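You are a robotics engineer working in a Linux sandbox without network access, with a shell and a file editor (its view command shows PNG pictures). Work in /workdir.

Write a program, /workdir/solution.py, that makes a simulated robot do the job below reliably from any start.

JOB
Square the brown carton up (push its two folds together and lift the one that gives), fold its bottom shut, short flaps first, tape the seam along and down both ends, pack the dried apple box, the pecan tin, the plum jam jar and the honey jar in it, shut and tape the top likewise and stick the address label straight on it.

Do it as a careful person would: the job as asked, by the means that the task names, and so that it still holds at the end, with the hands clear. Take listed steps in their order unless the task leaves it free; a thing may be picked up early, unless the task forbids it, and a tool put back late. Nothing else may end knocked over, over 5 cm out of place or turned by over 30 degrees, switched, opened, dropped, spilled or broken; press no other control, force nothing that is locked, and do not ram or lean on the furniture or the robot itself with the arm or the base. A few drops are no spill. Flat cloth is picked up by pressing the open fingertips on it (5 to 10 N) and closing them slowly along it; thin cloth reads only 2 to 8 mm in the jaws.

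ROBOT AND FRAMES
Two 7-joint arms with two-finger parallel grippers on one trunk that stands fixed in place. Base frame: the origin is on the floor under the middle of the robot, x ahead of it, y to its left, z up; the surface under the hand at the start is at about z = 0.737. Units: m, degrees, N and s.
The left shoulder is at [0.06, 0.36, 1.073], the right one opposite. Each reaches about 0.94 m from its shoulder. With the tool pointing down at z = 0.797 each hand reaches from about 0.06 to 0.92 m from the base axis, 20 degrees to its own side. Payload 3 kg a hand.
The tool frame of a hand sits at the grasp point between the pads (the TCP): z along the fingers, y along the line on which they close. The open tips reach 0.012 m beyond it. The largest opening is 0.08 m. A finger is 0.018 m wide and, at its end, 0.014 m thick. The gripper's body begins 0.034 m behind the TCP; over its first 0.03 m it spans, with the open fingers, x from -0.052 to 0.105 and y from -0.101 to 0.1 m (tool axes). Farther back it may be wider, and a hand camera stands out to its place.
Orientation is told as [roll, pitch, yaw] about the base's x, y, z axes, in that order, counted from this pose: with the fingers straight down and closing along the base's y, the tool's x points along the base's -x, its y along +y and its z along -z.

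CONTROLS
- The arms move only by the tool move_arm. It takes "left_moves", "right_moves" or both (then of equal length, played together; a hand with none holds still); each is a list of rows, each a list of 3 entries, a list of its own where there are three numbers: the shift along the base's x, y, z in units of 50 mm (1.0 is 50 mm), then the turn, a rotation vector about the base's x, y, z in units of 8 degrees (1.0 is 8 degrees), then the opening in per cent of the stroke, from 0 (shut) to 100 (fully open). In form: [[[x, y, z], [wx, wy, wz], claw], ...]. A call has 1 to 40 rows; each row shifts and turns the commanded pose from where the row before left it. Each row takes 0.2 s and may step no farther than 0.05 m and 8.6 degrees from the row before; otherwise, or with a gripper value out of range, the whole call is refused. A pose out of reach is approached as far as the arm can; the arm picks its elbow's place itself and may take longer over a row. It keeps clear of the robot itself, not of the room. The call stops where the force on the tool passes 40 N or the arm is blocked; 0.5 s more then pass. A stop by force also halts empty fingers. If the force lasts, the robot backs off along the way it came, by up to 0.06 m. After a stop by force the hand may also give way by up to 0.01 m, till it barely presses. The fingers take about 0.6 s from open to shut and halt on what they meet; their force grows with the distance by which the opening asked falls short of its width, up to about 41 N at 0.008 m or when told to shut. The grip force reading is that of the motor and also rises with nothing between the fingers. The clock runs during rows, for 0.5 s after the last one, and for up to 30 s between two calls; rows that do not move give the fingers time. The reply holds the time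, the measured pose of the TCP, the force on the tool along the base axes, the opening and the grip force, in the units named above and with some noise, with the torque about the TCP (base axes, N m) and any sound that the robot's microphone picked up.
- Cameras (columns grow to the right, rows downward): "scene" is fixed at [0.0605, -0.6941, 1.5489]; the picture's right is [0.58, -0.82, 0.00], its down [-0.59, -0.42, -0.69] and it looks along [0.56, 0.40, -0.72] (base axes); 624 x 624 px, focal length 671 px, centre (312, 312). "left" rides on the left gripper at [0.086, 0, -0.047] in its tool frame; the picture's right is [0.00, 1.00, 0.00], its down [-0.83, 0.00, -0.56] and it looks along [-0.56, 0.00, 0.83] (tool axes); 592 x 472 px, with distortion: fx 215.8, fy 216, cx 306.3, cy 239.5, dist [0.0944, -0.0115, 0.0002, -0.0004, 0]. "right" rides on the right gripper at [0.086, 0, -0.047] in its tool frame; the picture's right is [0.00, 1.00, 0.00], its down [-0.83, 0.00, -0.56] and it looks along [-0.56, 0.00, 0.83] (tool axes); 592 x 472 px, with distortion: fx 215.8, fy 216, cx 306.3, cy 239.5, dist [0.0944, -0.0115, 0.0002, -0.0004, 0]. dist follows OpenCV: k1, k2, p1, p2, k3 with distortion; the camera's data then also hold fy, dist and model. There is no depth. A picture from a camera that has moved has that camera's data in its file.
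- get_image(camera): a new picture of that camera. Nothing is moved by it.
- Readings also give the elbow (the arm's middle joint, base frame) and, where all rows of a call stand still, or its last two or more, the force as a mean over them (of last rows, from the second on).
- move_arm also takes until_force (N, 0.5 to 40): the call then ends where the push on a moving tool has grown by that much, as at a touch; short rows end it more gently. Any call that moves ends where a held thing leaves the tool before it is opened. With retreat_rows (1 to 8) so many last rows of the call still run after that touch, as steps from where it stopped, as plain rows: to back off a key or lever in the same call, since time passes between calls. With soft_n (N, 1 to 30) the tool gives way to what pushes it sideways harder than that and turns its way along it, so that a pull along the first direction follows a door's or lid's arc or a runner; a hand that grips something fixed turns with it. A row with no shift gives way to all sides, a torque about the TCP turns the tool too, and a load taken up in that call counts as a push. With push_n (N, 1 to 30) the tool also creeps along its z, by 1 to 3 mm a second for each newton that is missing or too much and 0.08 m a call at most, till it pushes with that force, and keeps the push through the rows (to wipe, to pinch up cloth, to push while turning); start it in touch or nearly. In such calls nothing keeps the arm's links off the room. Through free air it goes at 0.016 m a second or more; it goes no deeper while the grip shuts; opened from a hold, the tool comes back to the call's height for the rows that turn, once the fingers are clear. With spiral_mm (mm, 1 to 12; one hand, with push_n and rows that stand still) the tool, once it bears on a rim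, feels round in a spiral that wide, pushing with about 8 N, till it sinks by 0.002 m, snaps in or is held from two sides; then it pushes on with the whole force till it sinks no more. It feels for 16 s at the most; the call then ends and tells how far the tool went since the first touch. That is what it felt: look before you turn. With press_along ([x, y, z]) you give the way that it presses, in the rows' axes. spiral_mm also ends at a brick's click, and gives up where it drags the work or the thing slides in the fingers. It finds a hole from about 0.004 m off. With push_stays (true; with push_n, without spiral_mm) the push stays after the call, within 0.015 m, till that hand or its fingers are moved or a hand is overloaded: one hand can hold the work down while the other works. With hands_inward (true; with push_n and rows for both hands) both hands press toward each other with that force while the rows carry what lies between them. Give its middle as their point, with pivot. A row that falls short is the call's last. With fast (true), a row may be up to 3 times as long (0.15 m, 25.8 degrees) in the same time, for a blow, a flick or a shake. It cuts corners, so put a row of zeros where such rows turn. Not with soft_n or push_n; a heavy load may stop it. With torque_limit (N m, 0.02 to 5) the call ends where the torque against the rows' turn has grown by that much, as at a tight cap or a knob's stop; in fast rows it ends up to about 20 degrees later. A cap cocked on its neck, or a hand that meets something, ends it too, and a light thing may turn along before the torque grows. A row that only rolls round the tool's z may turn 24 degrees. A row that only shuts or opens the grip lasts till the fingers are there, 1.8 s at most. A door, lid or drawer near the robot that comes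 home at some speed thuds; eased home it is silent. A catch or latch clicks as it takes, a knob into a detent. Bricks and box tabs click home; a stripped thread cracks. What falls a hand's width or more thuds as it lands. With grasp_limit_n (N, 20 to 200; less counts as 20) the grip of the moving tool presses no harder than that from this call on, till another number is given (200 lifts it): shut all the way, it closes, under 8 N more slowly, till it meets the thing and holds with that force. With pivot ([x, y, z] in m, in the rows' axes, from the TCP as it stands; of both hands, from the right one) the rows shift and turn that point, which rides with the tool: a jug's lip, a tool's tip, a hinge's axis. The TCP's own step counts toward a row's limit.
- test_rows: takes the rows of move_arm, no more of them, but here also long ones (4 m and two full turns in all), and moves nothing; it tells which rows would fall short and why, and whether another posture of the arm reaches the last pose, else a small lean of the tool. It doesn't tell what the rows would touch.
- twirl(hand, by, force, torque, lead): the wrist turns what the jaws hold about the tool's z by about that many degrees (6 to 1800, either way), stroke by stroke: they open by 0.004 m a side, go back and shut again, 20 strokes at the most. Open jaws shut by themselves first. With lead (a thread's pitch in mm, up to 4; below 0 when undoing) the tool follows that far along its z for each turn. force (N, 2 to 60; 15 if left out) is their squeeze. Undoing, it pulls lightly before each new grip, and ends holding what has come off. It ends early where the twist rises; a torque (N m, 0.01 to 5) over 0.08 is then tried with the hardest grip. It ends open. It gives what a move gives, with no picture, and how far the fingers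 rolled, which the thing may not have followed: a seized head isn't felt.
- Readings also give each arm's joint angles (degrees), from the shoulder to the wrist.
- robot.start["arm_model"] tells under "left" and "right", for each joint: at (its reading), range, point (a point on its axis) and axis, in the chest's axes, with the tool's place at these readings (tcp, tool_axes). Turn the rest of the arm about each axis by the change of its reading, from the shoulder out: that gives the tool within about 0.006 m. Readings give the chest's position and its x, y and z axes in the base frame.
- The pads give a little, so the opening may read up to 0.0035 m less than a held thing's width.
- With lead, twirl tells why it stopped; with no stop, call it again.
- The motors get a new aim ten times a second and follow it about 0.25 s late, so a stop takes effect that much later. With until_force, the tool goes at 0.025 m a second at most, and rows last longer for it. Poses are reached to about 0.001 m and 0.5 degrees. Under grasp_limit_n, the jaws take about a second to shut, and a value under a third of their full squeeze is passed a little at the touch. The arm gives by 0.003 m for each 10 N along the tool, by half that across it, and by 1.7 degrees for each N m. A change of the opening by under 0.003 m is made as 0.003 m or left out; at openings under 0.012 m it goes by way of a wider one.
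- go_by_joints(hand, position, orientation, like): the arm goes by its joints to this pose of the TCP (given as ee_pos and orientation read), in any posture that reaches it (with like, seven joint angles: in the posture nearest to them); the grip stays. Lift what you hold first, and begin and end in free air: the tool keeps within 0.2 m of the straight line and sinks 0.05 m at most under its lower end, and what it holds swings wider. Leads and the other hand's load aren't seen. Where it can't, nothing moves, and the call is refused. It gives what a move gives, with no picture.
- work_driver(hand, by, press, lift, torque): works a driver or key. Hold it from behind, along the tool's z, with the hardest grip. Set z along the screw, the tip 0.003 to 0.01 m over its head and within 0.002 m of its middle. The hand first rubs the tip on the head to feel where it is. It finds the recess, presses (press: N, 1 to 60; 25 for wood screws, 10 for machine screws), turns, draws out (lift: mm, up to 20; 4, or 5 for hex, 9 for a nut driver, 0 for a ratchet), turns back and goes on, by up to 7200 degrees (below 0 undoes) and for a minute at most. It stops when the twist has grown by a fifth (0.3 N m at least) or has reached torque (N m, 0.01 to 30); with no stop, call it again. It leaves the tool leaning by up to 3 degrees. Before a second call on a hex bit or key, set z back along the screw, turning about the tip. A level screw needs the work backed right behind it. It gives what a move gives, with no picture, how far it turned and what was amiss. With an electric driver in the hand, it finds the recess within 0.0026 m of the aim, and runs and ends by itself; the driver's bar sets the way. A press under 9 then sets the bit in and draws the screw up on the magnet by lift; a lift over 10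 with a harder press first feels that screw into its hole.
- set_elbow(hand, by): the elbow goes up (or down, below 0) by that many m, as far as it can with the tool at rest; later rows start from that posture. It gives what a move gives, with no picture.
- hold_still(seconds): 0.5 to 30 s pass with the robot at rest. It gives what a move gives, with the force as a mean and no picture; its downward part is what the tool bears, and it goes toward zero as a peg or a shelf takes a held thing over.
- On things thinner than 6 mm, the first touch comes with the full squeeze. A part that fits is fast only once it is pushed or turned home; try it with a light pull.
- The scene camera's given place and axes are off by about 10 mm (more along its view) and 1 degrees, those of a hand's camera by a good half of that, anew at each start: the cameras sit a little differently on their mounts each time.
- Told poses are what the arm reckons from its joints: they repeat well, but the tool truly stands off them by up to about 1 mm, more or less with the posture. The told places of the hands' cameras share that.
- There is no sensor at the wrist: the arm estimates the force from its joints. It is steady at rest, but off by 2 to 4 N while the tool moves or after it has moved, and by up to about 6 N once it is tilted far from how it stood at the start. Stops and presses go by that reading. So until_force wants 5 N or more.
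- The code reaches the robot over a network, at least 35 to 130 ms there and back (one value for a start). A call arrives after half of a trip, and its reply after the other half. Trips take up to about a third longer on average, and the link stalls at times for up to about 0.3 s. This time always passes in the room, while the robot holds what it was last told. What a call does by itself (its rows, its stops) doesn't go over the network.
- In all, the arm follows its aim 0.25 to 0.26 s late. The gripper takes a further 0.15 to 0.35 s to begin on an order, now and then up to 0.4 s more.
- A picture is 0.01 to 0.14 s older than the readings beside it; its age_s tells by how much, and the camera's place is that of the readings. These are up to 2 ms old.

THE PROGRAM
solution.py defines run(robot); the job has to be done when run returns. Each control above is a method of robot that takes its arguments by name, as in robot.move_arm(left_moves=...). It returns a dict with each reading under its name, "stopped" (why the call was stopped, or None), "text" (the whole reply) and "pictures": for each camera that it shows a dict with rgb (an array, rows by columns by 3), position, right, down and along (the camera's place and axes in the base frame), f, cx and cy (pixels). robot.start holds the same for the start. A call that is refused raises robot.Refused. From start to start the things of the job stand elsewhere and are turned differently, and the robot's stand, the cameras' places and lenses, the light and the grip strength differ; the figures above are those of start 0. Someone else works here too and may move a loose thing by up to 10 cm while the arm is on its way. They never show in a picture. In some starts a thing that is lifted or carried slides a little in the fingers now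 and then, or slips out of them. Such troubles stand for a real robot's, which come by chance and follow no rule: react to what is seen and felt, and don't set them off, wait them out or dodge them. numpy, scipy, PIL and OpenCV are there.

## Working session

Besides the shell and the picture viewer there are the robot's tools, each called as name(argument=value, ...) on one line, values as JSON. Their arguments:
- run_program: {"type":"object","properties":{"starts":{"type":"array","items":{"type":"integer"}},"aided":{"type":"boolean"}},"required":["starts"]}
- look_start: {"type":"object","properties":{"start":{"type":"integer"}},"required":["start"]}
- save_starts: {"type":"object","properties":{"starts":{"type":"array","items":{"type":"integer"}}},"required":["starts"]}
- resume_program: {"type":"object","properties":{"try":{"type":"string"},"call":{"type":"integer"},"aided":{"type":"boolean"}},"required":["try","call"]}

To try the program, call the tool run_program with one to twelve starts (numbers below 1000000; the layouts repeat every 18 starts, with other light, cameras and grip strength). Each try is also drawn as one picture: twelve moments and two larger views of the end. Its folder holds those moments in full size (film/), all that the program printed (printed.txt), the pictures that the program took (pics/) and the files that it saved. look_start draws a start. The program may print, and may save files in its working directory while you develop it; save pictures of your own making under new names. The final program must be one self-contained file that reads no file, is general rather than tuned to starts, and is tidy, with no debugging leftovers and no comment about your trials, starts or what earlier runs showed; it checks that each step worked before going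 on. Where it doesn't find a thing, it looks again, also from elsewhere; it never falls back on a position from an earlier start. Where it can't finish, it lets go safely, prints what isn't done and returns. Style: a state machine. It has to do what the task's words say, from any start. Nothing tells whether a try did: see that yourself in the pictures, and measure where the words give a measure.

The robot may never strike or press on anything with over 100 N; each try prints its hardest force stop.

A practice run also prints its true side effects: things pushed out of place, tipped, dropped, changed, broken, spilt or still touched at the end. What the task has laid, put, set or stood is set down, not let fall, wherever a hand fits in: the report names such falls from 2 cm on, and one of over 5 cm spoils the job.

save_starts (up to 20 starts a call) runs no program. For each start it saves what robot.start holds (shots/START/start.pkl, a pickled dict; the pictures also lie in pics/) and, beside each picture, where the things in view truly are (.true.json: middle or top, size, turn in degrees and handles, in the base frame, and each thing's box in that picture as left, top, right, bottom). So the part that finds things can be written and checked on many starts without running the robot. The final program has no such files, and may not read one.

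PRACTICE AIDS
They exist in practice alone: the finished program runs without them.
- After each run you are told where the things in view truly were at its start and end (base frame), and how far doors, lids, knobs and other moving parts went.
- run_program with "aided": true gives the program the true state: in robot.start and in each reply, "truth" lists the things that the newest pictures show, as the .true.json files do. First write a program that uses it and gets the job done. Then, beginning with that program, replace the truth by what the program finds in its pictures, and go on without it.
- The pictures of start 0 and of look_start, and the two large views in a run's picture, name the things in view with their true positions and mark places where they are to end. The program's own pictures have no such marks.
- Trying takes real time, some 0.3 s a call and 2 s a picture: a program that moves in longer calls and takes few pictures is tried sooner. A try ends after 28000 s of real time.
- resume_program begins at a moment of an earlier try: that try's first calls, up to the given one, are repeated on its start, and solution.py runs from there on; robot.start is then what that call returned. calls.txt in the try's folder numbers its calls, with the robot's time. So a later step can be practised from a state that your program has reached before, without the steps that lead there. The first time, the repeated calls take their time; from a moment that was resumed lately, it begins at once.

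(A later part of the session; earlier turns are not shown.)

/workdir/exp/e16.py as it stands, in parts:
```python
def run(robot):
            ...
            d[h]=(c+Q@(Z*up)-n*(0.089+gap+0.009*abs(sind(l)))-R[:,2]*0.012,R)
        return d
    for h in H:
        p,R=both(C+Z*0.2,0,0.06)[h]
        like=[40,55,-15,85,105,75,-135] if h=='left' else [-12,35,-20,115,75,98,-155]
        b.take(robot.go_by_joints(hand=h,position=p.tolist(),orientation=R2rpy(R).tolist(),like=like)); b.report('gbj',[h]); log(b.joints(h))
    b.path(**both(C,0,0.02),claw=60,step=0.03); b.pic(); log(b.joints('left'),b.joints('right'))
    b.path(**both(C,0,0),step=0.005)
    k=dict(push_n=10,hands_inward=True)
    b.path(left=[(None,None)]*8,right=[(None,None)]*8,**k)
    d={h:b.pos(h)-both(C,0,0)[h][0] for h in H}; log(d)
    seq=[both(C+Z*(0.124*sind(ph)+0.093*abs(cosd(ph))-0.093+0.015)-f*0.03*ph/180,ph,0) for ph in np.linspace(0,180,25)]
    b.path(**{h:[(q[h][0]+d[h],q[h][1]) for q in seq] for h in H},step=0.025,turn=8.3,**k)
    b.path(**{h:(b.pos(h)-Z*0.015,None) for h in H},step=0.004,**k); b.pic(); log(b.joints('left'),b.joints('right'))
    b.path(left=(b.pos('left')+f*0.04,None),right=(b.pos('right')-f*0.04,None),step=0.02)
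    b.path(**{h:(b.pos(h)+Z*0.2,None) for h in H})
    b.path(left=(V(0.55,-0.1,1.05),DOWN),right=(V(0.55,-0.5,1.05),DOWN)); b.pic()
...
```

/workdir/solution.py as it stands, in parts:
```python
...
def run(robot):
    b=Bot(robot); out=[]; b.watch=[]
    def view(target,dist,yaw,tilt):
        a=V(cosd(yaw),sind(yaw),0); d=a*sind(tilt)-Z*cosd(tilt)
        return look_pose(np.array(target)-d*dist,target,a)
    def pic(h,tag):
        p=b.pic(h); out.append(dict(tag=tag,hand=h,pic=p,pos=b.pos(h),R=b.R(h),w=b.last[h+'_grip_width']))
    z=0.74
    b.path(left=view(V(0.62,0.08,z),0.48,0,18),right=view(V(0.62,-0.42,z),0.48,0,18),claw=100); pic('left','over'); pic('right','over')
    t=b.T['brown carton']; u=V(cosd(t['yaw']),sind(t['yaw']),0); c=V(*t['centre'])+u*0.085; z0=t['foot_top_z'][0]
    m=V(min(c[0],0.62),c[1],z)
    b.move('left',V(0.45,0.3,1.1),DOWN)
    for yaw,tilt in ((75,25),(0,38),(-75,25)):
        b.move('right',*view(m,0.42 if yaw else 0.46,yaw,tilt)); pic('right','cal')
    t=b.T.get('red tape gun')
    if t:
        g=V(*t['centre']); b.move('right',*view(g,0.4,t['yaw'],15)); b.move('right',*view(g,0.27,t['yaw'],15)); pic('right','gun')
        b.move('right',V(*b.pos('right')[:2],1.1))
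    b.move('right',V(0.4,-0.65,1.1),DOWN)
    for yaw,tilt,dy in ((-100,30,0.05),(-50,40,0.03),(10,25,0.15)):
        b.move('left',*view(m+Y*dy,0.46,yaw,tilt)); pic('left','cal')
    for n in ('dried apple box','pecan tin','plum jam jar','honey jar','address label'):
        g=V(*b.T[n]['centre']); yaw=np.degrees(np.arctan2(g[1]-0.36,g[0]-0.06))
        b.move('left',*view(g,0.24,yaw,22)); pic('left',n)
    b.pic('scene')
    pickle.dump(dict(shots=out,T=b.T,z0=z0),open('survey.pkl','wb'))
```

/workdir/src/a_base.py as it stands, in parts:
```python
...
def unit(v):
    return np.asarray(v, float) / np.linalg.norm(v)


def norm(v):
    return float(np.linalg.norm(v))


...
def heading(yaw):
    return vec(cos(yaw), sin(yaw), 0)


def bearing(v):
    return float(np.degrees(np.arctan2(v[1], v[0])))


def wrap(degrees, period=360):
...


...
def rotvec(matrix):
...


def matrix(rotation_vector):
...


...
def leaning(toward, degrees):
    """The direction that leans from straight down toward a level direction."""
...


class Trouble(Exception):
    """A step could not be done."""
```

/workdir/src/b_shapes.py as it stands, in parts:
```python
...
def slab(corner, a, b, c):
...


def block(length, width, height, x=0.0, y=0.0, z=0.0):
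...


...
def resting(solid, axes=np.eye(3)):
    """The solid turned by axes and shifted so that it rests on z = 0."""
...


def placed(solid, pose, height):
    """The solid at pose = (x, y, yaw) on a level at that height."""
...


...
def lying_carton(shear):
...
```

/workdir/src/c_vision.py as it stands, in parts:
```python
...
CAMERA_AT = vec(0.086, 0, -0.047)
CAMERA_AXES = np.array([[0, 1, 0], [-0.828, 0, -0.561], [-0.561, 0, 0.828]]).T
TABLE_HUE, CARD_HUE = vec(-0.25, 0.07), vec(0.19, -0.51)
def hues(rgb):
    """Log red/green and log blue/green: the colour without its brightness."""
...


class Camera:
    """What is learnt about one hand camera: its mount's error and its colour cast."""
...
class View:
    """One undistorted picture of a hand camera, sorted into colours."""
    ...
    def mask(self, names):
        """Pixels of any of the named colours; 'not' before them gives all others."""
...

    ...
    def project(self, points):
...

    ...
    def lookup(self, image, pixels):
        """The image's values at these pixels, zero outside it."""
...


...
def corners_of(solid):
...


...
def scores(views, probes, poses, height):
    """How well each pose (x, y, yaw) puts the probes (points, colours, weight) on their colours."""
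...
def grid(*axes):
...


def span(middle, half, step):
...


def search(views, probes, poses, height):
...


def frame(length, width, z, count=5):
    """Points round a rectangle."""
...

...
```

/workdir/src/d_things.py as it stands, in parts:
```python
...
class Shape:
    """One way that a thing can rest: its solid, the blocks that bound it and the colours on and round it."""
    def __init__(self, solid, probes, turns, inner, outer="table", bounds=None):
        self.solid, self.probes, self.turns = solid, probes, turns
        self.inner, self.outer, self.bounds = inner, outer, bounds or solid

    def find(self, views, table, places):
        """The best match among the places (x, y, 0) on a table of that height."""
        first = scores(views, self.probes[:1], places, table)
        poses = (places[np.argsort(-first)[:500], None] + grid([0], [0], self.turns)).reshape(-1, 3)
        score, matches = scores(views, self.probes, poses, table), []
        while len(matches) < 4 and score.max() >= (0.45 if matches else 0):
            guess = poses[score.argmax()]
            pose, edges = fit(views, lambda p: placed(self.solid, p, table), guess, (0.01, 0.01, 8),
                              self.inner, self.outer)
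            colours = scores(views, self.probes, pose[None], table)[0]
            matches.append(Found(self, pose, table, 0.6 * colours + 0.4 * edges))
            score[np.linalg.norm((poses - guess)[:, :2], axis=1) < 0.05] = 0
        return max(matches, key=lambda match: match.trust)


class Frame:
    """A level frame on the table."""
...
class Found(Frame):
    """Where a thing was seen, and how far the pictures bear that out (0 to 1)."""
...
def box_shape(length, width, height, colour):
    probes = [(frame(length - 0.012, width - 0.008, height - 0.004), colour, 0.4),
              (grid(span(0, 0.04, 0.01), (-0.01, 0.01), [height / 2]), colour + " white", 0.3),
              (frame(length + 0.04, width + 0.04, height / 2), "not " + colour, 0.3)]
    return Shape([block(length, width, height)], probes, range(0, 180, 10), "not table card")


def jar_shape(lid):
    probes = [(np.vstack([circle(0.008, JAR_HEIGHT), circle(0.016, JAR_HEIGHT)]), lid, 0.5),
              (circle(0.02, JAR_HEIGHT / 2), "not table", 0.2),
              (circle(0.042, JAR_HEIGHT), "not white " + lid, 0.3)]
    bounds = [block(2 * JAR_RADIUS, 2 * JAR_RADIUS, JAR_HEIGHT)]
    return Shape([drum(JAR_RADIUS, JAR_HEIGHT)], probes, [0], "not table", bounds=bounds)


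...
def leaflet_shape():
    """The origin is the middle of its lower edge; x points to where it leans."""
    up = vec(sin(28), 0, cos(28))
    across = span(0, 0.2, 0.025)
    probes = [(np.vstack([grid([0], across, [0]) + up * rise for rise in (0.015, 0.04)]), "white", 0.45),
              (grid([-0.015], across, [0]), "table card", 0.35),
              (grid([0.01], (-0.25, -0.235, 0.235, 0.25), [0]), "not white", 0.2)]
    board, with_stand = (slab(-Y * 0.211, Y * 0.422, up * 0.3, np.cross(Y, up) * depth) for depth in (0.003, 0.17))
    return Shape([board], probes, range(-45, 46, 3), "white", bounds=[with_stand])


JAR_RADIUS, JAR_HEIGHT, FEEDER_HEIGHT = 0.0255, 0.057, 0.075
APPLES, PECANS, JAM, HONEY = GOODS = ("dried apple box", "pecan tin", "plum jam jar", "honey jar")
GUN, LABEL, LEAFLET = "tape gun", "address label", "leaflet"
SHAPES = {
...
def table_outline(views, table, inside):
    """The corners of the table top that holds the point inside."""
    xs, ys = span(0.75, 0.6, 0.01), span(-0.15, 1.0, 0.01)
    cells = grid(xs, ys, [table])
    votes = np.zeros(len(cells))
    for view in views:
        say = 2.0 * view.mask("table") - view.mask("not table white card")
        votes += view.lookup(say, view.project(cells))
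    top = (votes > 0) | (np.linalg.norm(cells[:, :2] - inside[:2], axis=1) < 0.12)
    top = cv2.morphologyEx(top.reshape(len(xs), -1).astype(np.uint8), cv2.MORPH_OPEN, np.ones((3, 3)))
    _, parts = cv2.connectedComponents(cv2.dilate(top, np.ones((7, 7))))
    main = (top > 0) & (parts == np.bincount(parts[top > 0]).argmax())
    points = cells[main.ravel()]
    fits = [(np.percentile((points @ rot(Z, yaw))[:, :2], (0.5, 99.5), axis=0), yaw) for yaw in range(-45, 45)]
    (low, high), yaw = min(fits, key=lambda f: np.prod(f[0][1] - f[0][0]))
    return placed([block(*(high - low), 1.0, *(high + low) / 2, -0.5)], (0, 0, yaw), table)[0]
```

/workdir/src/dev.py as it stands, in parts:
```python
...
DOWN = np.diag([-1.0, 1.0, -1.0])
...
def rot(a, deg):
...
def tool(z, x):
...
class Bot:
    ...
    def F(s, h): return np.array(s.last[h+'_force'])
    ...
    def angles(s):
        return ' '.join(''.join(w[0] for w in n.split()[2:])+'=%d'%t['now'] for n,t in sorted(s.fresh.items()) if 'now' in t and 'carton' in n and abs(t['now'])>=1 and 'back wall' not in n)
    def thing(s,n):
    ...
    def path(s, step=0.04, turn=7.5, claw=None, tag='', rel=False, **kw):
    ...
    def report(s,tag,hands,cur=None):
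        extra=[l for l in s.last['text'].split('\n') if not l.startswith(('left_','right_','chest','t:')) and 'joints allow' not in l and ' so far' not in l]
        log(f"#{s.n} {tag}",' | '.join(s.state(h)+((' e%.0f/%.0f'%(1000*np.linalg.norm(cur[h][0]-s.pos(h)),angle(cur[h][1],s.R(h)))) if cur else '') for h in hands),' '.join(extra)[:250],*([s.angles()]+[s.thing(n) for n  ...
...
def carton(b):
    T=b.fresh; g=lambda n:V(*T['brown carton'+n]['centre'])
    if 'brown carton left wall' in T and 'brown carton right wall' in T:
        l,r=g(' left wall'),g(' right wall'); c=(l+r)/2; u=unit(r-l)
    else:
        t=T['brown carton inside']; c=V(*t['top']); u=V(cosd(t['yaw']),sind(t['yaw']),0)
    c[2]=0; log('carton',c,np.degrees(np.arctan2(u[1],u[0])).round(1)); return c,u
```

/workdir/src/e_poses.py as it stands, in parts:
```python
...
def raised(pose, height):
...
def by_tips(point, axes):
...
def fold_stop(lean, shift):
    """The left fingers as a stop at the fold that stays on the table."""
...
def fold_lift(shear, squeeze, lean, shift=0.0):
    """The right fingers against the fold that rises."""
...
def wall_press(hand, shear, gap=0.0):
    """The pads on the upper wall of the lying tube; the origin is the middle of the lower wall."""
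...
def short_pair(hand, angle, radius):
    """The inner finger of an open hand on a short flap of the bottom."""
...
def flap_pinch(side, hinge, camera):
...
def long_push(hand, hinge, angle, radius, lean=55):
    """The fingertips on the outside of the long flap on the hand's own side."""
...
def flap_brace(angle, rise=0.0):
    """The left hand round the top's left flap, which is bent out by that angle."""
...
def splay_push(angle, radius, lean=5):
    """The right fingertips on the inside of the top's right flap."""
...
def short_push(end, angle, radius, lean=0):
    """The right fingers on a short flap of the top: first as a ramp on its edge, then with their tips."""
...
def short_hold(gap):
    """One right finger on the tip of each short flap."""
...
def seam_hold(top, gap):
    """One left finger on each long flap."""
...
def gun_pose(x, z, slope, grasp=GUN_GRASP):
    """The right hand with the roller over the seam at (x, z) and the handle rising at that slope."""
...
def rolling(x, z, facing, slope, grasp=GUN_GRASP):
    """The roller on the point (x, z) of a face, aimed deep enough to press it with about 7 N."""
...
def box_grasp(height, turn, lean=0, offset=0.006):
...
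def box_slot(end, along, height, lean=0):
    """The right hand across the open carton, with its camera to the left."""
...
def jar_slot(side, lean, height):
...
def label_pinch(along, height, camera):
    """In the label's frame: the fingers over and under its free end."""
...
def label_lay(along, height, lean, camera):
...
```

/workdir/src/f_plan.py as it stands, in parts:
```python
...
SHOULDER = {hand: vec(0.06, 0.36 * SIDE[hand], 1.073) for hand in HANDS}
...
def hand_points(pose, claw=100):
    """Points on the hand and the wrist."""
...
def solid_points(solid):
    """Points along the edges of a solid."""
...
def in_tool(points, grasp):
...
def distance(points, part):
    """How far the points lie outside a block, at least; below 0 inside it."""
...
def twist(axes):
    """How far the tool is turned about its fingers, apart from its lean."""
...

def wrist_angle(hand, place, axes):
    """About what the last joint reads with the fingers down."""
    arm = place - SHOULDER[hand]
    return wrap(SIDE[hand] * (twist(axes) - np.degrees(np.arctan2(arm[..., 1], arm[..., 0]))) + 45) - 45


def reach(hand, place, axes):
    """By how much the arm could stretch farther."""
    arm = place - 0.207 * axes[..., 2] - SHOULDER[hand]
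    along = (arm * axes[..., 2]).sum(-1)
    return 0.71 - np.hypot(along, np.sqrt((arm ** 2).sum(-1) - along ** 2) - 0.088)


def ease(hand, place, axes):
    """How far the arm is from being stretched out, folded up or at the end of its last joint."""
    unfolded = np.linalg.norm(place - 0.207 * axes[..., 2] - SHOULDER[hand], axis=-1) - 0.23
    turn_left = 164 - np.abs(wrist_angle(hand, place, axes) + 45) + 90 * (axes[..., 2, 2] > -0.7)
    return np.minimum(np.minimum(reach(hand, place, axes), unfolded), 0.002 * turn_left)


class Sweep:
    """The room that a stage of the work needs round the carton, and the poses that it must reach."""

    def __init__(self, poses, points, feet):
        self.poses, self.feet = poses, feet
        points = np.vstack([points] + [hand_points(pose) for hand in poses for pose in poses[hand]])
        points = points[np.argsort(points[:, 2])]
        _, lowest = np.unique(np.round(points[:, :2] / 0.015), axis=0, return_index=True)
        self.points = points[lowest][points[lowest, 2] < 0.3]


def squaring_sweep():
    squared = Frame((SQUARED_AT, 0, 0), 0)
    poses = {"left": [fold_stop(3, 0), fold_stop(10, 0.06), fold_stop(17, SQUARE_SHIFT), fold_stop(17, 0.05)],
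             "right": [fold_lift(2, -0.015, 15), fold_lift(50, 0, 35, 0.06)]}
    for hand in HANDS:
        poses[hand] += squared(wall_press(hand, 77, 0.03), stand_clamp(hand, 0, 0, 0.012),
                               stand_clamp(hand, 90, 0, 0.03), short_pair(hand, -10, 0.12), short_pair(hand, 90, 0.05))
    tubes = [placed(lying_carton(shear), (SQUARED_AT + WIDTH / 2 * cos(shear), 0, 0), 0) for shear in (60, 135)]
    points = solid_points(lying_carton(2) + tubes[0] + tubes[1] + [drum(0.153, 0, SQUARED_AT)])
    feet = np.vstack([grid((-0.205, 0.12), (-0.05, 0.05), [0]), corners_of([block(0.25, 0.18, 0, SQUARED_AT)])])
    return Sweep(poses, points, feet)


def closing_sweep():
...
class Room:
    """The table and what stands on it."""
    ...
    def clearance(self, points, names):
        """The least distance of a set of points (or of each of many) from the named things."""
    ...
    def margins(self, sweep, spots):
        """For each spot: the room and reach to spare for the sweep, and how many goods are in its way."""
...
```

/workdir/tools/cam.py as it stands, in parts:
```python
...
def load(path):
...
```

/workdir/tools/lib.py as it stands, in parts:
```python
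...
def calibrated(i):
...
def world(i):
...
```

```bash
cd /workdir && cat > /tmp/t9.py <<'E'
exec(open('/workdir/tools/lib.py').read())
B=closing_sweep()
ims=[]
for i in range(18):
    r,flat=world(i)
    Q=grid(span(.58,.16,.01),span(-.22,.26,.01),range(-20,46,5)); s2,n2=r.margins(B,Q); j=np.argmax(s2); F=Frame(Q[j],r.table)
    pts=B.points@F.axes.T+F.origin; s='%d %s %.0f: feet %.0f'%(i,Q[j],s2[j]*1000,-1000*distance(B.feet@F.axes.T+F.origin,r.top).max())
    for n in (GUN,LABEL,LEAFLET):
        dd=np.min([distance(pts,b) for b in r.things[n].blocks],0); s+=' %s %.0f%s'%(n[:3],dd.min()*1000,B.points[dd.argmin()] if dd.min()<.03 else '')
    for h in HANDS:
        e=[ease(h,*p) for p in F(*B.poses[h])]; s+=' %s %.0f#%d'%(h[0],1000*min(e),np.argmin(e))
    print(s)
    d=calibrated(i); L=r.things[LEAFLET]; P=placed([SHAPES[LEAFLET][0].probes[0][0]],L.pose,r.table)[0]; o=[]
    for sh in d['shots'][1:5]:
        v=sh['view']; px=v.project(P); ok=v.lookup(v.valid,px); x,y=np.rint(px[ok]).astype(int).T; c=np.median(v.rgb[y,x],0); o.append([*hues(c),c.mean()/np.percentile(v.rgb.mean(2)[v.mask('table card')],70)])
    if i in (1,6,8,14,17): print('      leaf',np.array(o).ravel(),v.camera.table_hue)
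E
python3 /tmp/t9.py
```

```text
0 [ 0.58 -0.12  5.  ] 20: feet 22 tap 41 add 26[0.15 0.09 0.05] lea 26[ 0.3  -0.1   0.18] l 149#9 r 20#5
1 [ 0.6  -0.28 -5.  ] 24: feet 26 tap 35 add 58 lea 26[0.28 0.02 0.11] l 35#0 r 24#5
      leaf [-0.03 -0.01  1.32 -0.04  0.    1.3  -0.02 -0.01  1.34 -0.03 -0.    1.38] [-0.23  0.11]
2 [ 0.56 -0.08 10.  ] 18: feet 28 tap 33 add 19[0.1  0.22 0.08] lea 19[ 0.28 -0.26  0.2 ] l 146#10 r 18#5
3 [  0.63  -0.22 -10.  ] 13: feet 17 tap 15[ 0.1  -0.19  0.07] add 14[0.04 0.38 0.09] lea 58 l 57#10 r 13#18
4 [  0.66  -0.24 -15.  ] 8: feet 18 tap 18[ 0.03 -0.29  0.03] add 60 lea 78 l 17#6 r 8#18
5 [ 0.57 -0.14 10.  ] 13: feet 21 tap 13[-0.03 -0.35  0.07] add 20[0.1  0.19 0.07] lea 79 l 138#10 r 14#5
6 [ 0.5  -0.15 20.  ] 16: feet 28 tap 18[ 0.03 -0.35  0.07] add 19[0.1  0.16 0.06] lea 16[ 0.32 -0.07  0.18] l 106#10 r 25#3
      leaf [-0.08 -0.04  1.3  -0.06 -0.06  1.35 -0.06 -0.05  1.34 -0.06 -0.05  1.35] [-0.25  0.08]
7 [ 0.53 -0.11 20.  ] 18: feet 18 tap 20[-0.03 -0.38  0.08] add 19[0.15 0.09 0.05] lea 52 l 115#10 r 20#5
8 [ 0.52 -0.05 20.  ] 16: feet 16 tap 40 add 18[0.15 0.09 0.05] lea 345 l 123#10 r 17#5
      leaf [ 0.01 -0.18  1.42   nan   nan   nan  0.03 -0.18  1.4   0.04 -0.12  1.42] [-0.24  0.07]
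9 [ 0.52 -0.28  5.  ] 8: feet 8 tap 10[ 0.03 -0.33  0.06] add 73 lea 13[ 0.32 -0.1   0.18] l 70#0 r 15#3
10 [ 0.51 -0.21 15.  ] 19: feet 20 tap 19[ 0.   -0.3   0.06] add 61 lea 75 l 111#10 r 28#3
11 [ 0.57 -0.23  5.  ] 26: feet 26 tap 26[-0.03 -0.35  0.07] add 35 lea 76 l 82#0 r 30#5
12 [ 0.61 -0.2  -5.  ] 17: feet 22 tap 18[ 0.03 -0.29  0.03] add 57 lea 77 l 91#10 r 17#3
13 [ 0.59 -0.23  0.  ] 24: feet 30 tap 24[ 0.04 -0.3   0.08] add 46 lea 69 l 78#0 r 24#5
14 [ 0.48 -0.38 -5.  ] 2: feet 6 tap 20[-0.03 -0.33  0.06] add 66 lea 2[ 0.32 -0.1   0.18] l 11#0 r 2#3
      leaf [-0.05 -0.12  1.29 -0.05 -0.14  1.36 -0.06 -0.13  1.3  -0.05 -0.12  1.31] [-0.23  0.06]
15 [  0.64  -0.23 -10.  ] 10: feet 16 tap 86 add 10[0.1  0.22 0.08] lea 103 l 44#10 r 11#5
16 [ 0.61 -0.18 -5.  ] 14: feet 28 tap 14[ 0.03 -0.35  0.07] add 53 lea 21[0.28 0.02 0.11] l 104#10 r 15#18
17 [ 0.49 -0.2  30.  ] 25: feet 25 tap 26[-0.03 -0.33  0.06] add 32 lea 26[ 0.28 -0.26  0.2 ] l 75#10 r 43#5
      leaf [-0.09 -0.07  1.32 -0.1  -0.07  1.34 -0.1  -0.08  1.29 -0.1  -0.07  1.36] [-0.2   0.04]
numpy/_core/fromnumeric.py:3860: RuntimeWarning: Mean of empty slice.
  return _methods._mean(a, axis=axis, dtype=dtype,
numpy/_core/_methods.py:136: RuntimeWarning: invalid value encountered in divide
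  ret = um.true_divide(
```

```bash
cd /workdir && python3 - <<'E'
s=open('src/d_things.py').read()
s=s.replace("first = scores(views, self.probes[:1], places, table)","first = scores(views, self.probes[:2], places, table)")
s=s.replace('''    probes = [(np.vstack([grid([0], across, [0]) + up * rise for rise in (0.015, 0.04)]), "white", 0.45),
              (grid([-0.015], across, [0]), "table card", 0.35),
''','''    probes = [(grid([0], (-0.02, 0, 0.02), [0]) + up * 0.015, "white", 0.05),
              (grid([-0.015], (-0.02, 0, 0.02), [0]), "table card", 0.05),
              (np.vstack([grid([0], across, [0]) + up * rise for rise in (0.015, 0.04)]), "white", 0.4),
              (grid([-0.015], across, [0]), "table card", 0.3),
''')
s=s.replace('''    return Shape([block(length, width, height)], probes, range(0, 180, 10), "not table card")''','''    bounds = [block(length + 0.005, width + 0.005, height)]
    return Shape([block(length, width, height)], probes, range(0, 180, 10), "not table card", bounds=bounds)''')
s=s.replace("bounds = [block(2 * JAR_RADIUS, 2 * JAR_RADIUS, JAR_HEIGHT)]","bounds = [block(0.055, 0.055, JAR_HEIGHT)]")
s=s.replace('''        self.inner, self.outer, self.bounds = inner, outer, bounds or solid
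''','''        self.inner, self.outer, self.bounds = inner, outer, bounds or solid
        self.size = np.ptp(corners_of(solid), axis=0)
''')
s=s.replace('GUN, LABEL, LEAFLET = "tape gun", "address label", "leaflet"','CARTON, GUN, LABEL, LEAFLET = "carton", "tape gun", "address label", "leaflet"')
open('src/d_things.py','w').write(s)
s=open('src/f_plan.py').read()
a=s.index('def wrist_angle'); b=s.index('def reach(')
s=s[:a]+'''def wrist_angle(hand, place, axes):
    """About what the last joint reads in this pose."""
    arm = place - SHOULDER[hand]
    ahead = np.degrees(np.arctan2(arm[..., 1], arm[..., 0]))
    aside = axes[..., 1, 2] * cos(ahead) - axes[..., 0, 2] * sin(ahead)
    return wrap(SIDE[hand] * (twist(axes) - ahead + 85 * aside) + 45) - 45


'''+s[b:]
s=s.replace(" + 90 * (axes[..., 2, 2] > -0.7)","")
s=s.replace('''class Sweep:''','''def blend(hand, start, goal):
    """Poses on the way from start to goal, with the wrist turning the way that it can go."""
    turn = SIDE[hand] * (wrist_angle(hand, *goal) - wrist_angle(hand, *start))
    turn += wrap(twist(goal[1]) - twist(start[1]) - turn)
    ends = [np.r_[place, rotvec(axes @ DOWN @ rot(Z, -twist(axes))), twist(start[1]) + extra]
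            for (place, axes), extra in ((start, 0), (goal, turn))]
    count = 2 + int(max(norm(goal[0] - start[0]) / 0.038, norm((ends[1] - ends[0])[3:]) / 7))
    return [(v[:3], matrix(v[3:6]) @ rot(Z, v[6]) @ DOWN) for v in np.linspace(*ends, count)]


def within_reach(hand, pose, height):
    """The pose lifted to at least that height and drawn in as far as the arm needs."""
    place, axes = pose
    if place[2] >= height:
        return pose
    place = vec(place[0], place[1], height)
    while reach(hand, place, axes) < 0.012:
        place = place + 0.005 * unit((SHOULDER[hand] - place) * (1, 1, 0))
    return place, axes


def viewpoint(hand, target, away, yaw, tilt):
    """A pose from which the hand's camera looks at target, as near to that yaw and tilt as it can."""
    ahead = bearing(target - SHOULDER[hand])
    for share in np.linspace(0, 1, 11):
        level, slant = heading(yaw + share * wrap(ahead - yaw)), tilt + share * max(0, 55 - tilt)
        along, down = leaning(level, slant), leaning(level, slant + 90)
        axes = np.array([np.cross(down, along), down, along]).T @ CAMERA_AXES.T
        place = target - along * away - axes @ CAMERA_AT
        if ease(hand, place, axes) > 0.02:
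            break
    return place, axes


class Sweep:''')
open('src/f_plan.py','w').write(s)
s=open('src/c_vision.py').read()
s=s.replace("CAMERA_AXES = np.array([[0, 1, 0], [-0.828, 0, -0.561], [-0.561, 0, 0.828]]).T","CAMERA_AXES = rot(Y, -34.1) @ rot(Z, 90)")
open('src/c_vision.py','w').write(s)
E
cat > src/g_arms.py <<'E'

# --------------------------------------------------------------------------- the arms

HOME = {"left": (vec(0.37, 0.5, 1.1), DOWN), "right": (vec(0.39, -0.64, 1.1), DOWN)}
ELBOW_UP = [0, -4, 0, 128, 0, 55, 0]
MOST_ROWS = 40


class Arms:
    """Cuts paths of poses into rows, sends them and keeps the newest readings."""

    def __init__(self, robot):
        self.robot, self.reading = robot, dict(robot.start)
        self.cameras = {hand: Camera() for hand in HANDS}
        self.claw = dict.fromkeys(HANDS, 100)
        self.aim = {hand: self.pose(hand) for hand in HANDS}
        self.heard = ""

    def pose(self, hand):
        turn = Rotation.from_euler("xyz", self.reading[hand + "_orientation"], degrees=True)
        return vec(*self.reading[hand + "_ee_pos"]), turn.as_matrix() @ DOWN

    def force(self, hand):
        return vec(*self.reading[hand + "_force"])

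    def moment(self, hand):
        return vec(*self.reading[hand + "_moment"])

    def opening(self, hand):
        return self.reading[hand + "_grip_width"]

    def call(self, control, **arguments):
        try:
            reply = getattr(self.robot, control)(**arguments)
        except self.robot.Refused as refusal:
            raise Trouble(f"{control} was refused: {refusal}") from refusal
        self.reading.update(reply)
        self.heard += " ".join(line for line in reply["text"].splitlines() if "heard" in line)
        return reply

    def move(self, paths, step=0.04, claw=None, touching=False, **options):
        """Take each hand through its poses; returns whether a touch that was asked for ended the move.

        With touching, the path goes on from the last aim, so that a press is kept as it is.
        """
        here = {hand: self.aim[hand] if touching else self.pose(hand) for hand in paths}
        rows = {hand: [] for hand in paths}
        if claw is not None:
            self.claw.update(dict.fromkeys(paths, claw))
        for k in range(max(map(len, paths.values()))):
            there = {hand: path[min(k, len(path) - 1)] for hand, path in paths.items()}
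            change = {h: (there[h][0] - here[h][0], rotvec(there[h][1] @ here[h][1].T)) for h in paths}
            count = 1 + int(max(max(norm(shift) / step, norm(turn) / 8.2) for shift, turn in change.values()))
            for hand, (shift, turn) in change.items():
                row = [(shift / count / 0.05).tolist(), (turn / count / 8).tolist(), float(self.claw[hand])]
                rows[hand] += [row] * count
            here = there
        self.aim.update(here)
        for first in range(0, max(map(len, rows.values())), MOST_ROWS):
            part = {hand + "_moves": rows[hand][first:first + MOST_ROWS] for hand in paths}
            stopped = self.call("move_arm", **part, **options)["stopped"]
            if stopped:
                self.aim.update({hand: self.pose(hand) for hand in paths})
                if "until_force" in options and "left the tool" not in stopped:
                    return True
                raise Trouble(stopped)
        for hand in paths:
            if norm(self.pose(hand)[0] - here[hand][0]) > 0.03:
                raise Trouble(f"the {hand} hand did not get where it was sent")
        return False

    def grip(self, hand, claw, **options):
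        self.move({hand: [self.aim[hand]] * 2}, claw=claw, touching=True, **options)

    def press(self, hand, force):
        """Press down where the hand stands and keep that up; it has to meet something."""
        start = self.pose(hand)
        self.move({hand: [start] * 8}, push_n=force, push_stays=True, press_along=[0, 0, -1])
        if self.force(hand)[2] < 0.6 * force:
            raise Trouble(f"the {hand} hand found nothing to press on")
        return self.pose(hand)[0][2] - start[0][2]

    def wait(self, seconds):
        self.call("hold_still", seconds=seconds)

    def raise_elbow(self, hand):
        """Bring an arm that stands at home back to its usual posture."""
        joints = self.reading[hand + "_joint angles"]
        if max(abs(joints[2]), abs(joints[4])) > 20:
            self.call("go_by_joints", hand=hand, position=HOME[hand][0].tolist(), orientation=[0, 0, 0], like=ELBOW_UP)

    def view(self, hand):
        picture = self.call("get_image", camera=hand)["pictures"][hand]
        return View(self.cameras[hand], picture, self.pose(hand), self.opening(hand))

E
python3 -c "
import pickle
for i in (0,4,9,14):
    T=pickle.load(open(f'data/s{i}.pkl','rb'))['T']
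    print([(n,t.get('centre'),t.get('foot_top_z')) for n,t in T.items() if not any(w in n for w in ('carton','jar','pecan','apple','label','leaflet','gun'))])
T=pickle.load(open(f'data/s0.pkl','rb'))['T']; print(T['brown carton left wall'],T['brown carton back top flap'],T['brown carton inside'])
"; grep -h -i -o "[^.]*\(reach\|other arm\|short\)[^.]*" runs/04*/log.txt | sed 's/[0-9]\+/N/g' | sort | uniq -c | sort -rn | head -5 | cut -c1-250
```

```text
[('strainer hopper', [0.773, 0.544, 0.773], [0.737, 0.809])]
[]
[('strainer hopper', [0.724, 0.449, 0.775], [0.739, 0.811])]
[('strainer hopper', [0.721, 0.425, 0.784], [0.748, 0.82])]
{'name': 'brown carton left wall', 'centre': [0.632, -0.189, 0.746], 'moves': 'turns', 'axis': [-0.98, 0.18, 0.0], 'pivot': [0.617, -0.272, 0.747], 'now': 2.0, 'shut_open': [90.0, 0.0]} {'name': 'brown carton back top flap', 'centre': [0.688, -0.407, 0.749], 'handles': [[0.722, -0.413, 0.749]], 'moves': 'turns', 'axis': [0.18, 0.98, 0.0], 'pivot': [0.646, -0.399, 0.749], 'now': 0.0, 'shut_open': [90.0, 0.0]} {'name': 'brown carton inside', 'top': [0.582, -0.215, 0.826], 'size': [0.228, 0.158], 'yaw': -100.0}
     13 N eN/N left hand out of reach, approached as far as the arm can: row N (row N: the arm is stretched; short by N
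      5 N eN/N right hand out of reach, approached as far as the arm can: row N (row N: the arm is stretched; short by N
      2 N eN/N left hand out of reach, approached as far as the arm can: row N (row N: the arm would meet the other arm; short by N
```

```bash
cd /workdir && cat > src/h_worker.py <<'E'

# --------------------------------------------------------------------------- looking and handling

USUAL_TABLE = 0.74
SURE = 0.62
OPEN, SHUT = (0, 0, 0, 0), (90, 90, 90, 90)
GRIP_FORCE = {APPLES: 20, PECANS: 30}
JAR_LEAN = {JAM: 15, HONEY: 5}


def bottom_up(right, left, short, shear=90):
    return resting(carton(shear, OPEN, (right, short, left, short)))


def upright(right, left, far, near):
    return resting(carton(90, SHUT, (right, far, left, near)))


class Worker:
    """The skills that the steps of the job share."""

    def __init__(self, robot):
        self.arms = Arms(robot)
        self.room = Room(USUAL_TABLE, None)
        self.held = {}
        self.reserved = np.zeros((0, 3))

    @property
    def carton(self):
        return self.room.things[CARTON]

    # ---- moving

    def body(self, hand, pose):
        """Points of the hand and of what it holds."""
        points = [hand_points(pose, self.arms.claw[hand])]
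        if hand in self.held:
            _, found, grasp = self.held[hand]
            points.append(in_tool(solid_points(found.shape.solid), grasp) @ pose[1].T + pose[0])
        return np.vstack(points)

    def route(self, hand, goal):
        """A way to the goal that rises as far as it must to pass over everything."""
        for height in np.arange(0, 0.46, 0.03):
            ends = [within_reach(hand, pose, self.room.table + height) for pose in (self.arms.pose(hand), goal)]
            path = blend(hand, *ends)
            points = np.vstack([self.body(hand, pose) for pose in path])
            if min(self.room.clearance(points, self.room.things), points[:, 2].min() - self.room.table) > 0.02:
                break
        return path + [goal]

    def travel(self, goals, claw=None):
        if claw is not None:
            self.arms.claw.update({hand: claw for hand in goals if hand not in self.held})
        step = 0.03 if any(hand in self.held for hand in goals) else 0.04
        self.arms.move({hand: self.route(hand, goal) for hand, goal in goals.items()}, step)

    def park(self, *hands):
        away = [hand for hand in hands if norm(self.arms.pose(hand)[0] - HOME[hand][0]) > 0.02]
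        if away:
            self.travel({hand: HOME[hand] for hand in away})
        for hand in away:
            self.arms.raise_elbow(hand)

    def approach(self, claw=None, **goals):
        """Travel to poses that are given in the carton's frame."""
        self.travel({hand: self.carton(goal)[0] for hand, goal in goals.items()}, claw)

    def go(self, left=(), right=(), **options):
        """Move through poses that are given in the carton's frame."""
        paths = {hand: self.carton(*poses) for hand, poses in zip(HANDS, (left, right)) if poses}
        return self.arms.move(paths, **options)

    def both(self, pose_of, stages, **options):
        self.go(*([pose_of(hand, *stage) for stage in stages] for hand in HANDS), **options)

    def lift(self, hand, height, **options):
        self.arms.move({hand: [raised(self.arms.pose(hand), height)]}, **options)

    # ---- looking

    def look(self, target, away, **angles):
        """Pictures of the target, by each named hand from its (yaw, tilt)."""
        self.travel({hand: viewpoint(hand, target, away, *angle) for hand, angle in angles.items()}, claw=100)
        return [self.arms.view(hand) for hand in angles]

    def overview(self):
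        sights = zip(HANDS, (0.08, -0.42))
        self.travel({hand: viewpoint(hand, vec(0.64, y, self.room.table), 0.48, 0, 18) for hand, y in sights}, claw=100)
        return [self.arms.view(hand) for hand in HANDS]

    def match(self, name, views, near=None, within=0.12):
        """The best match of the thing in the views, anywhere on the table or near a place."""
        places = self.room.places(0.01)
        if near is not None:
            places = places[np.linalg.norm((places - near)[:, :2], axis=1) < within]
        for other in self.room.others(name, *GOODS):
            for part in self.room.things[other].blocks:
                places = places[distance(places + Z * (self.room.table + 0.02), part) > -0.01]
        return max((shape.find(views, self.room.table, places) for shape in SHAPES[name]), key=lambda m: m.trust)

    def locate(self, name, views=()):
        """Find the thing in the views, or else by looking over the table from other places."""
        sights = [("left", 0.6, 0.08, -35), ("right", 0.62, -0.5, 10), ("right", 0.68, -0.2, 70),
                  ("left", 0.72, 0.05, -80), ("right", 0.5, -0.25, -60), ("left", 0.5, 0.2, 30)]
        if name not in (*GOODS, LABEL):
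            sights.sort(key=lambda sight: sight[0] == "left")
        while True:
            found = self.match(name, views) if views else None
            if found and found.trust > SURE:
                self.room.things[name] = found
                return found
            if not sights:
                raise Trouble(f"the {name} is nowhere to be seen")
            hand, x, y, yaw = sights.pop(0)
            self.park(*(other for other in HANDS if other != hand))
            views = self.look(vec(x, y, self.room.table), 0.42, **{hand: (yaw, 18)})

    def confirm(self, name, hand):
        """Look at the thing from where the hand is; returns whether it is still where it was taken to be."""
        before, views = self.room.things[name], [self.arms.view(hand)]
        found = self.match(name, views, before.origin)
        self.room.things[name] = found if found.trust > SURE else self.locate(name)
        return found.trust > SURE and norm(found.origin - before.origin) < 0.012

    def see_carton(self, model, guesses, slack, views=None):
        """Fit the carton's pose and the angles of a model; returns the angles."""
        table, expected = self.room.table, self.carton.pose

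        def fitted(pose, angles):
            return fit(views, lambda x: placed(model(*x[3:]), x, table), [*pose, *angles], [0.01, 0.01, 4, *slack],
                       "card", "table white", (16, 8, 4, 3))

        for yaw, tilt in ((55, 33), (80, 38), (35, 45)):
            middle = self.carton.at(0, 0, corners_of(model(*guesses[0]))[:, 2].max() / 2)
            views = views or self.look(middle, 0.42, **{hand: (-SIDE[hand] * yaw, tilt) for hand in HANDS
                                                        if hand not in self.held})
            fits = [fitted(expected, guesses[0])]
            if fits[0][1] < 0.6:
                poses = grid(span(expected[0], 0.15, 0.015), span(expected[1], 0.15, 0.015), span(expected[2], 42, 7))
                for angles in guesses:
                    probes = [(solid_points(model(*angles))[::5] * 0.95, "card", 1)]
                    fits.append(fitted(search(views, probes, poses, table)[0], angles))
            best, edges = max(fits, key=lambda f: f[1])
            if edges > 0.45:
                self.note_carton(model(*best[3:]), best, edges)
                return best[3:]
            views = None
        raise Trouble("the carton does not look as it should")

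    def note_carton(self, solid, pose, trust=1.0):
        low, high = corners_of(solid).min(0), corners_of(solid).max(0)
        shape = Shape(solid, [], [], "card", bounds=[slab(low, *np.diag(high - low))])
        self.room.things[CARTON] = Found(shape, pose, self.room.table, trust)

    # ---- picking and placing

    def fits(self, hand, pose, claw, name):
        """The room to spare for the hand in this pose, at the named thing."""
        spare = min(ease(hand, *pose), ease(hand, *raised(pose, 0.07)))
        return min(spare, self.room.clearance(hand_points(pose, claw), self.room.others(name))) if spare > 0 else spare

    def grasps(self, name, found, hand, packing=False):
        """The grasps, in the thing's frame, that this hand has room for; the best come first."""
        if name in JAR_LEAN:
            leans = [JAR_LEAN[name]] if packing else (0, 15)
            ways = [(box_grasp(0.046, turn, lean, 0), lean) for turn in range(0, 360, 15) for lean in leans]
        else:
            others = [(0, 0.006)] if packing else itertools.product((0, 12, -12), (0, 0.02, -0.02))
            ways = [(box_grasp(height, turn, lean, offset), abs(lean) + 300 * (abs(offset) + height))
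                    for lean, offset in others for turn in (0, 180) for height in {found.shape.size[2] - 0.008, 0.026}]
        rated = [(self.fits(hand, found(grasp)[0], 88, name), fuss, grasp) for grasp, fuss in ways]
        rated.sort(key=lambda r: r[1] / 5000 + abs(wrist_angle(hand, *found(r[2])[0])) / 1e5 - min(r[0], 0.015))
        return [grasp for spare, _, grasp in rated if spare > 0.003]

    def take(self, name, hand, choose, claw=88):
        """Pick the thing up with the grasp that choose gives for it, looking again just before."""
        for _ in range(4):
            found = self.room.things[name]
            self.travel({hand: raised(found(choose(found))[0], 0.08)}, claw=100)
            if self.confirm(name, hand):
                break
        else:
            raise Trouble(f"the {name} does not stay in one place")
        found = self.room.things[name]
        grasp = choose(found)
        pose, = found(grasp)
        self.travel({hand: raised(pose, 0.06)}, claw)
        if self.arms.move({hand: [pose]}, 0.01, until_force=14):
            raise Trouble(f"the fingers met something on their way round the {name}")
        self.arms.grip(hand, 0, grasp_limit_n=GRIP_FORCE.get(name, 200))
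        width = 0.022 if name == GUN else found.shape.size[1]
        if abs(self.arms.opening(hand) - width) > 0.006:
            self.arms.grip(hand, claw, grasp_limit_n=200)
            raise Trouble(f"the {name} is not in the fingers")
        self.held[hand] = name, self.room.things.pop(name), grasp
        self.lift(hand, 0.03, step=0.01)
        return grasp

    def release(self, hand, claw=88):
        self.arms.grip(hand, claw, grasp_limit_n=200)
        return self.held.pop(hand)

    def put(self, hand, pose):
        """Set what the hand holds down on the table at pose (x, y, yaw)."""
        name, found, grasp = self.held[hand]
        there = Found(found.shape, pose, self.room.table, found.trust)
        goal, = there(grasp)
        self.travel({hand: raised(goal, 0.025)})
        self.arms.move({hand: [goal]}, 0.005, until_force=14)
        self.release(hand, 60 if name == GUN else 88)
        self.room.things[name] = there
        self.lift(hand, 0.07)

    def free_place(self, name, found, hand, grasp, for_packing):
        """Where the thing could be set down out of the way, if it can be so that the right hand can pack it."""
        places = self.room.places(0.02, 0.06)
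        poses = (places[:, None] + grid([0], [0], found.yaw + vec(0, 45, -45, 90, -90))).reshape(-1, 3)
        stretch = np.linalg.norm((poses - SHOULDER["right"])[:, :2], axis=1)
        cost = np.linalg.norm((poses - found.pose) * (1, 1, 0.0004), axis=1) + 0.3 * (stretch > 0.76)
        points = solid_points(found.shape.bounds)
        for gap in (0.035, 0.012):
            for pose in poses[np.argsort(cost)]:
                there = Found(found.shape, pose, self.room.table, found.trust)
                if (distance(self.reserved, there.blocks[0]).min(initial=1) > 0.012
                        and self.room.clearance(points @ there.axes.T + there.origin, self.room.others(name)) > gap
                        and self.fits(hand, there(grasp)[0], 88, name) > 0.003
                        and (not for_packing or self.grasps(name, there, "right", packing=True))):
                    return pose
        return None

    def shift_good(self, name, for_packing=False):
        """Move one of the goods to a free place; returns whether a hand could."""
        for hand in HANDS:
            def choose(found, hand=hand):
                for grasp in self.grasps(name, found, hand)[:3]:
                    if self.free_place(name, found, hand, grasp, for_packing) is not None:
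                        return grasp
                raise Trouble(f"there is no room to move the {name}")

            try:
                choose(self.room.things[name])
            except Trouble:
                continue
            self.park(*(other for other in HANDS if other != hand))
            grasp = self.take(name, hand, choose)
            self.put(hand, self.free_place(name, self.held[hand][1], hand, grasp, for_packing))
            return True
        return False

    def slide(self, hand, found, grasp, goal, force, claw):
        """Press the pads on the thing and slide it over the table to goal (x, y, yaw)."""
        self.travel({hand: raised(found(grasp)[0], 0.04)}, claw)
        self.arms.move({hand: found(grasp)}, 0.015)
        self.arms.press(hand, force)
        way = [Frame(pose, self.room.table)(grasp)[0] for pose in np.linspace(found.pose, goal, 9)[1:]]
        self.arms.aim[hand] = found(grasp)[0]
        self.arms.move({hand: way}, 0.008, touching=True, push_n=force, press_along=[0, 0, -1])
        self.lift(hand, 0.06)

E
cat > src/i_job.py <<'E'

# --------------------------------------------------------------------------- the job

class Job(Worker):
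    """A state machine: each state does one step, checks it and names the state that follows."""

    STEPS = {
        "survey": "find the things",
        "lay_out": "make room for the carton",
        "square": "square the carton up",
        "stand": "stand it bottom up",
        "fold_bottom_short": "fold the bottom's short flaps",
        "turn": "turn it for taping",
        "fold_bottom_long": "fold the bottom's long flaps",
        "tape_bottom": "tape the bottom",
        "flip": "turn it upright",
        "splay": "open it for packing",
        "pack": "pack the goods",
        "fold_top_short": "fold the top's short flaps",
        "fold_top_long": "fold the top's long flaps",
        "tape_top": "tape the top",
        "label": "stick the label on",
    }

    def __init__(self, robot):
        super().__init__(robot)
        self.squaring, self.closing = squaring_sweep(), closing_sweep()
        self.spot = self.gun_place = None
        self.shear = 2
        self.packed = []
        self.visits = dict.fromkeys(self.STEPS, 0)

    def run(self, state="survey"):
        while state != "done":
            self.visits[state] += 1
            try:
                if self.visits[state] > (14 if state in ("lay_out", "pack") else 4):
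                    return self.give_up(state)
                state = getattr(self, state)()
            except Trouble as trouble:
                print(f"Trying to {self.STEPS[state]}: {trouble}")
                self.recover()
        self.park(*HANDS)
        print("The carton is packed, taped and labelled.")

    def recover(self):
        """Back both hands off, put down what they still hold and take them out of the way."""
        for hand in HANDS:
            try:
                place, axes = self.arms.pose(hand)
                if hand in self.held and self.arms.opening(hand) < 0.012:
                    self.held.pop(hand)
                if place[2] < self.room.table + 0.3:
                    self.arms.move({hand: [(place - 0.03 * axes[:, 2] + 0.01 * Z, axes)]}, 0.015)
                if hand in self.held:
                    self.put(hand, self.held[hand][1].pose)
                self.park(hand)
            except Trouble as trouble:
                print(f"Backing off: {trouble}")

    def give_up(self, state):
        self.recover()
        left = list(self.STEPS)[list(self.STEPS).index(state):]
        print("Not done: " + "; ".join(self.STEPS[step] for step in left))

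    # ---- getting ready

    def survey(self):
        """Find the flat carton, calibrate the cameras on it, feel the table's height and map the things."""
        views = self.overview()
        probes = [(np.vstack([frame(0.37, 0.235, 0.01, 3), frame(0.2, 0.1, 0.01, 2)]), "card", 0.5),
                  (frame(0.45, 0.315, 0, 3), "not card", 0.5)]
        poses = grid(span(0.62, 0.26, 0.02), span(-0.25, 0.4, 0.02), span(-90, 48, 6))
        flat = lying_carton(2)
        pose, _ = fit(views, lambda x: placed(flat, x, USUAL_TABLE), search(views, probes, poses, USUAL_TABLE)[0],
                      (0.02, 0.02, 5), "card", reaches=(14, 8))
        middle = vec(min(pose[0], 0.62), pose[1], USUAL_TABLE)
        self.park("left")
        for angles in ((75, 25), (0, 38), (-75, 25)):
            views += self.look(middle, 0.43, right=angles)
        self.park("right")
        for aside, angles in ((0.05, (-100, 30)), (0.03, (-50, 40)), (0.15, (10, 25))):
            views += self.look(middle + Y * aside, 0.46, left=angles)
        self.map_room(views, pose, 0.01)
        self.feel_table()
        self.map_room(views, self.carton.pose, 0.0001)
        return "lay_out"

    def map_room(self, views, pose, table_slack):
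        flat, left, right = lying_carton(2), *self.arms.cameras.values()

        def model(x):
            left.mount, right.mount = x[4:10], x[10:]
            return placed(flat, x, x[3])

        slack = [0.02, 0.02, 5, table_slack] + [0.005, 0.005, 0.01, 0.7, 0.7, 0.7] * 2
        best, edges = fit(views, model, [*pose, self.room.table, *np.zeros(12)], slack, "card", reaches=(12, 6, 3, 3))
        model(best)
        if edges < 0.5:
            raise Trouble("the flat carton is not in view")
        self.room = Room(best[3], table_outline(views, best[3], best))
        self.note_carton(flat, best)
        self.locate(LEAFLET, views[2:6])
        self.locate(GUN, views[1:5])
        for name in (LABEL, *GOODS):
            self.locate(name, [views[0], views[5], views[7]])

    def feel_table(self):
        room = self.room
        places = room.places(0.02, 0.05) + Z * (room.table + TIP)
        places = places[np.argsort(np.linalg.norm(places - self.carton.origin, axis=1))]
        pose = next(((place, DOWN) for place in places if self.fits("right", (place, DOWN), 0, None) > 0.02), None)
        if pose is None:
            raise Trouble("there is no free place on the table")
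        self.park("left")
        self.travel({"right": raised(pose, 0.03)}, claw=0)
        self.arms.move({"right": [raised(pose, 0.012)]}, 0.01)
        self.arms.press("right", 6)
        room.table = self.arms.pose("right")[0][2] - TIP
        self.lift("right", 0.08)

    def best_spot(self, sweep, spots, cost):
        spare, in_way = self.room.margins(sweep, spots)
        return spots[np.argmax(20 * np.minimum(spare, 0.022) - 0.03 * in_way - cost)]

    def reserve(self, *uses):
        """Keep the room that these sweeps need, each at its spots, free of goods."""
        self.reserved = np.vstack([placed([points], spot, self.room.table)[0] for points, spots in uses for spot in spots])

    def in_the_way(self, views):
        gaps = {name: distance(self.reserved, self.locate(name, views).blocks[0]).min() for name in GOODS}
        return [name for name in reversed(GOODS) if gaps[name] < 0.006]

    def make_room(self, *uses):
        """Move the goods out of the room that the sweeps need."""
        self.reserve(*uses)
        for _ in range(8):
            middle = np.mean([self.room.things[name].origin for name in (LABEL, *GOODS) if name in self.room.things], 0)
            names = self.in_the_way(self.look(middle, 0.42, left=(-30, 12)))
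            if not names:
                return
            if not any([self.shift_good(name) for name in names]):
                break
        raise Trouble("the goods cannot be moved out of the way")

    def lay_out(self):
        """Choose where to work, clear that room and slide the flat carton there."""
        self.see_carton(lambda: lying_carton(2), [()], ())
        here = self.carton.pose
        spots = grid(span(0.58, 0.16, 0.01), span(-0.22, 0.26, 0.01), range(-20, 36, 5))
        self.spot = self.best_spot(self.closing, spots, 0.002 * np.abs(spots[:, 2] - 5))
        spots = grid(span(here[0], 0.14, 0.02), span(here[1], 0.16, 0.02), span(here[2], 35, 5))
        good_enough = self.room.margins(self.squaring, here[None])[0][0] > 0.012 - 0.003 * self.visits["lay_out"]
        there = here if good_enough else self.best_spot(
            self.squaring, spots, np.linalg.norm((spots - here) * (1, 1, 0.004), axis=1))
        squared = vec(*Frame(there, 0).at(SQUARED_AT, 0, 0)[:2], there[2])
        self.make_room((solid_points(lying_carton(2)), np.linspace(here, there, 4)), (self.squaring.points, [there]),
                       (solid_points([block(0.25, 0.18, 0)]), np.linspace(squared, self.spot, 9)),
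                       (self.closing.points, [self.spot]))
        if norm(there - here) == 0:
            return "square"
        self.park("left")
        self.slide("right", self.carton, (vec(-0.015, 0, 0.027), tool(-Z, -Y)), there, 12, 100)
        self.note_carton(lying_carton(2), there)
        return "lay_out"

    # ---- squaring

    def see_tube(self, shear, views=None):
        self.shear, = self.see_carton(lying_carton, [(s,) for s in (shear, 2, 20, 45, 70, 90)], [6], views)

    def square(self):
        """Open the flat tube, then bend it past square, so that it springs back to square."""
        self.see_tube(self.shear)
        if abs(self.shear - 90) < 2 + self.visits["square"]:
            return "stand"
        if self.shear < 55:
            self.open_tube()
        else:
            self.park("left")
        floor = Frame([*self.carton.at(-WIDTH / 2 * cos(self.shear), 0, 0)[:2], self.carton.yaw], self.room.table)
        self.travel({"right": floor(wall_press("right", self.shear, 0.04))[0]}, claw=50)
        self.arms.move({"right": floor(wall_press("right", self.shear, 0.004))}, 0.02)
        self.arms.press("right", 15)
        self.park("left")
        far = 134 if self.shear < 92 else 135 - self.shear
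        for first, last, pause in ((self.shear, far, 4 * self.visits["square"]), (far, 90, 0.5)):
            self.shear_tube("right", floor, first, last)
            self.arms.wait(pause)
        self.lift("right", 0.05, step=0.015)
        self.note_carton(lying_carton(90), floor.pose)
        return "square"

    def shear_tube(self, hand, floor, first, last):
        way = floor(*(wall_press(hand, shear) for shear in np.linspace(first, last, 8)))
        self.arms.aim[hand] = way[0]
        self.arms.move({hand: way[1:]}, 0.012, touching=True, push_n=15, push_stays=True, press_along=[0, 0, -1])
        self.shear = last

    def open_tube(self):
        """Push the two folds together, lift the one that gives and hold the tube square with the left hand."""
        first = fold_lift(max(self.shear, 2) if self.shear > 6 else 2, -0.015, max(15, self.shear * 0.7))
        self.approach(left=raised(fold_stop(3, 0), 0.06), right=raised(first, 0.06), claw=50)
        self.go([fold_stop(3, 0)], [first], step=0.02)
        if self.shear <= 6:
            self.go(right=[fold_lift(2, 0.011, 15)], step=0.003)
            self.go(right=[fold_lift(6, 0.013, 15), fold_lift(10, 0.015, 15)], step=0.005)
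        elif self.shear < 30:
            self.go(right=[fold_lift(self.shear, 0.007, 15)], step=0.005)
        if self.shear < 20:
            self.go(right=[fold_lift(20, 0.005, 15), fold_lift(30, 0.002, 20)], step=0.01)
        for shear, lean, shift in ((40, 5, 0.03), (50, 10, 0.06), (60, 16, SQUARE_SHIFT), (72, 16, SQUARE_SHIFT)):
            self.go([fold_stop(lean, shift)], [fold_lift(max(shear, self.shear), 0.001, 35, shift)], step=0.01)
        self.go(left=[fold_stop(16, 0.05)], step=0.005)
        pose = [*self.carton.at(SQUARED_AT + WIDTH / 2 * cos(73), 0, 0)[:2], self.carton.yaw]
        self.note_carton(lying_carton(73), pose)
        self.see_tube(73, self.look(self.carton.at(-0.04, 0, 0.08), 0.38, left=(self.carton.yaw + 15, 42)))
        if self.shear < 55:
            raise Trouble("the fold did not come up")
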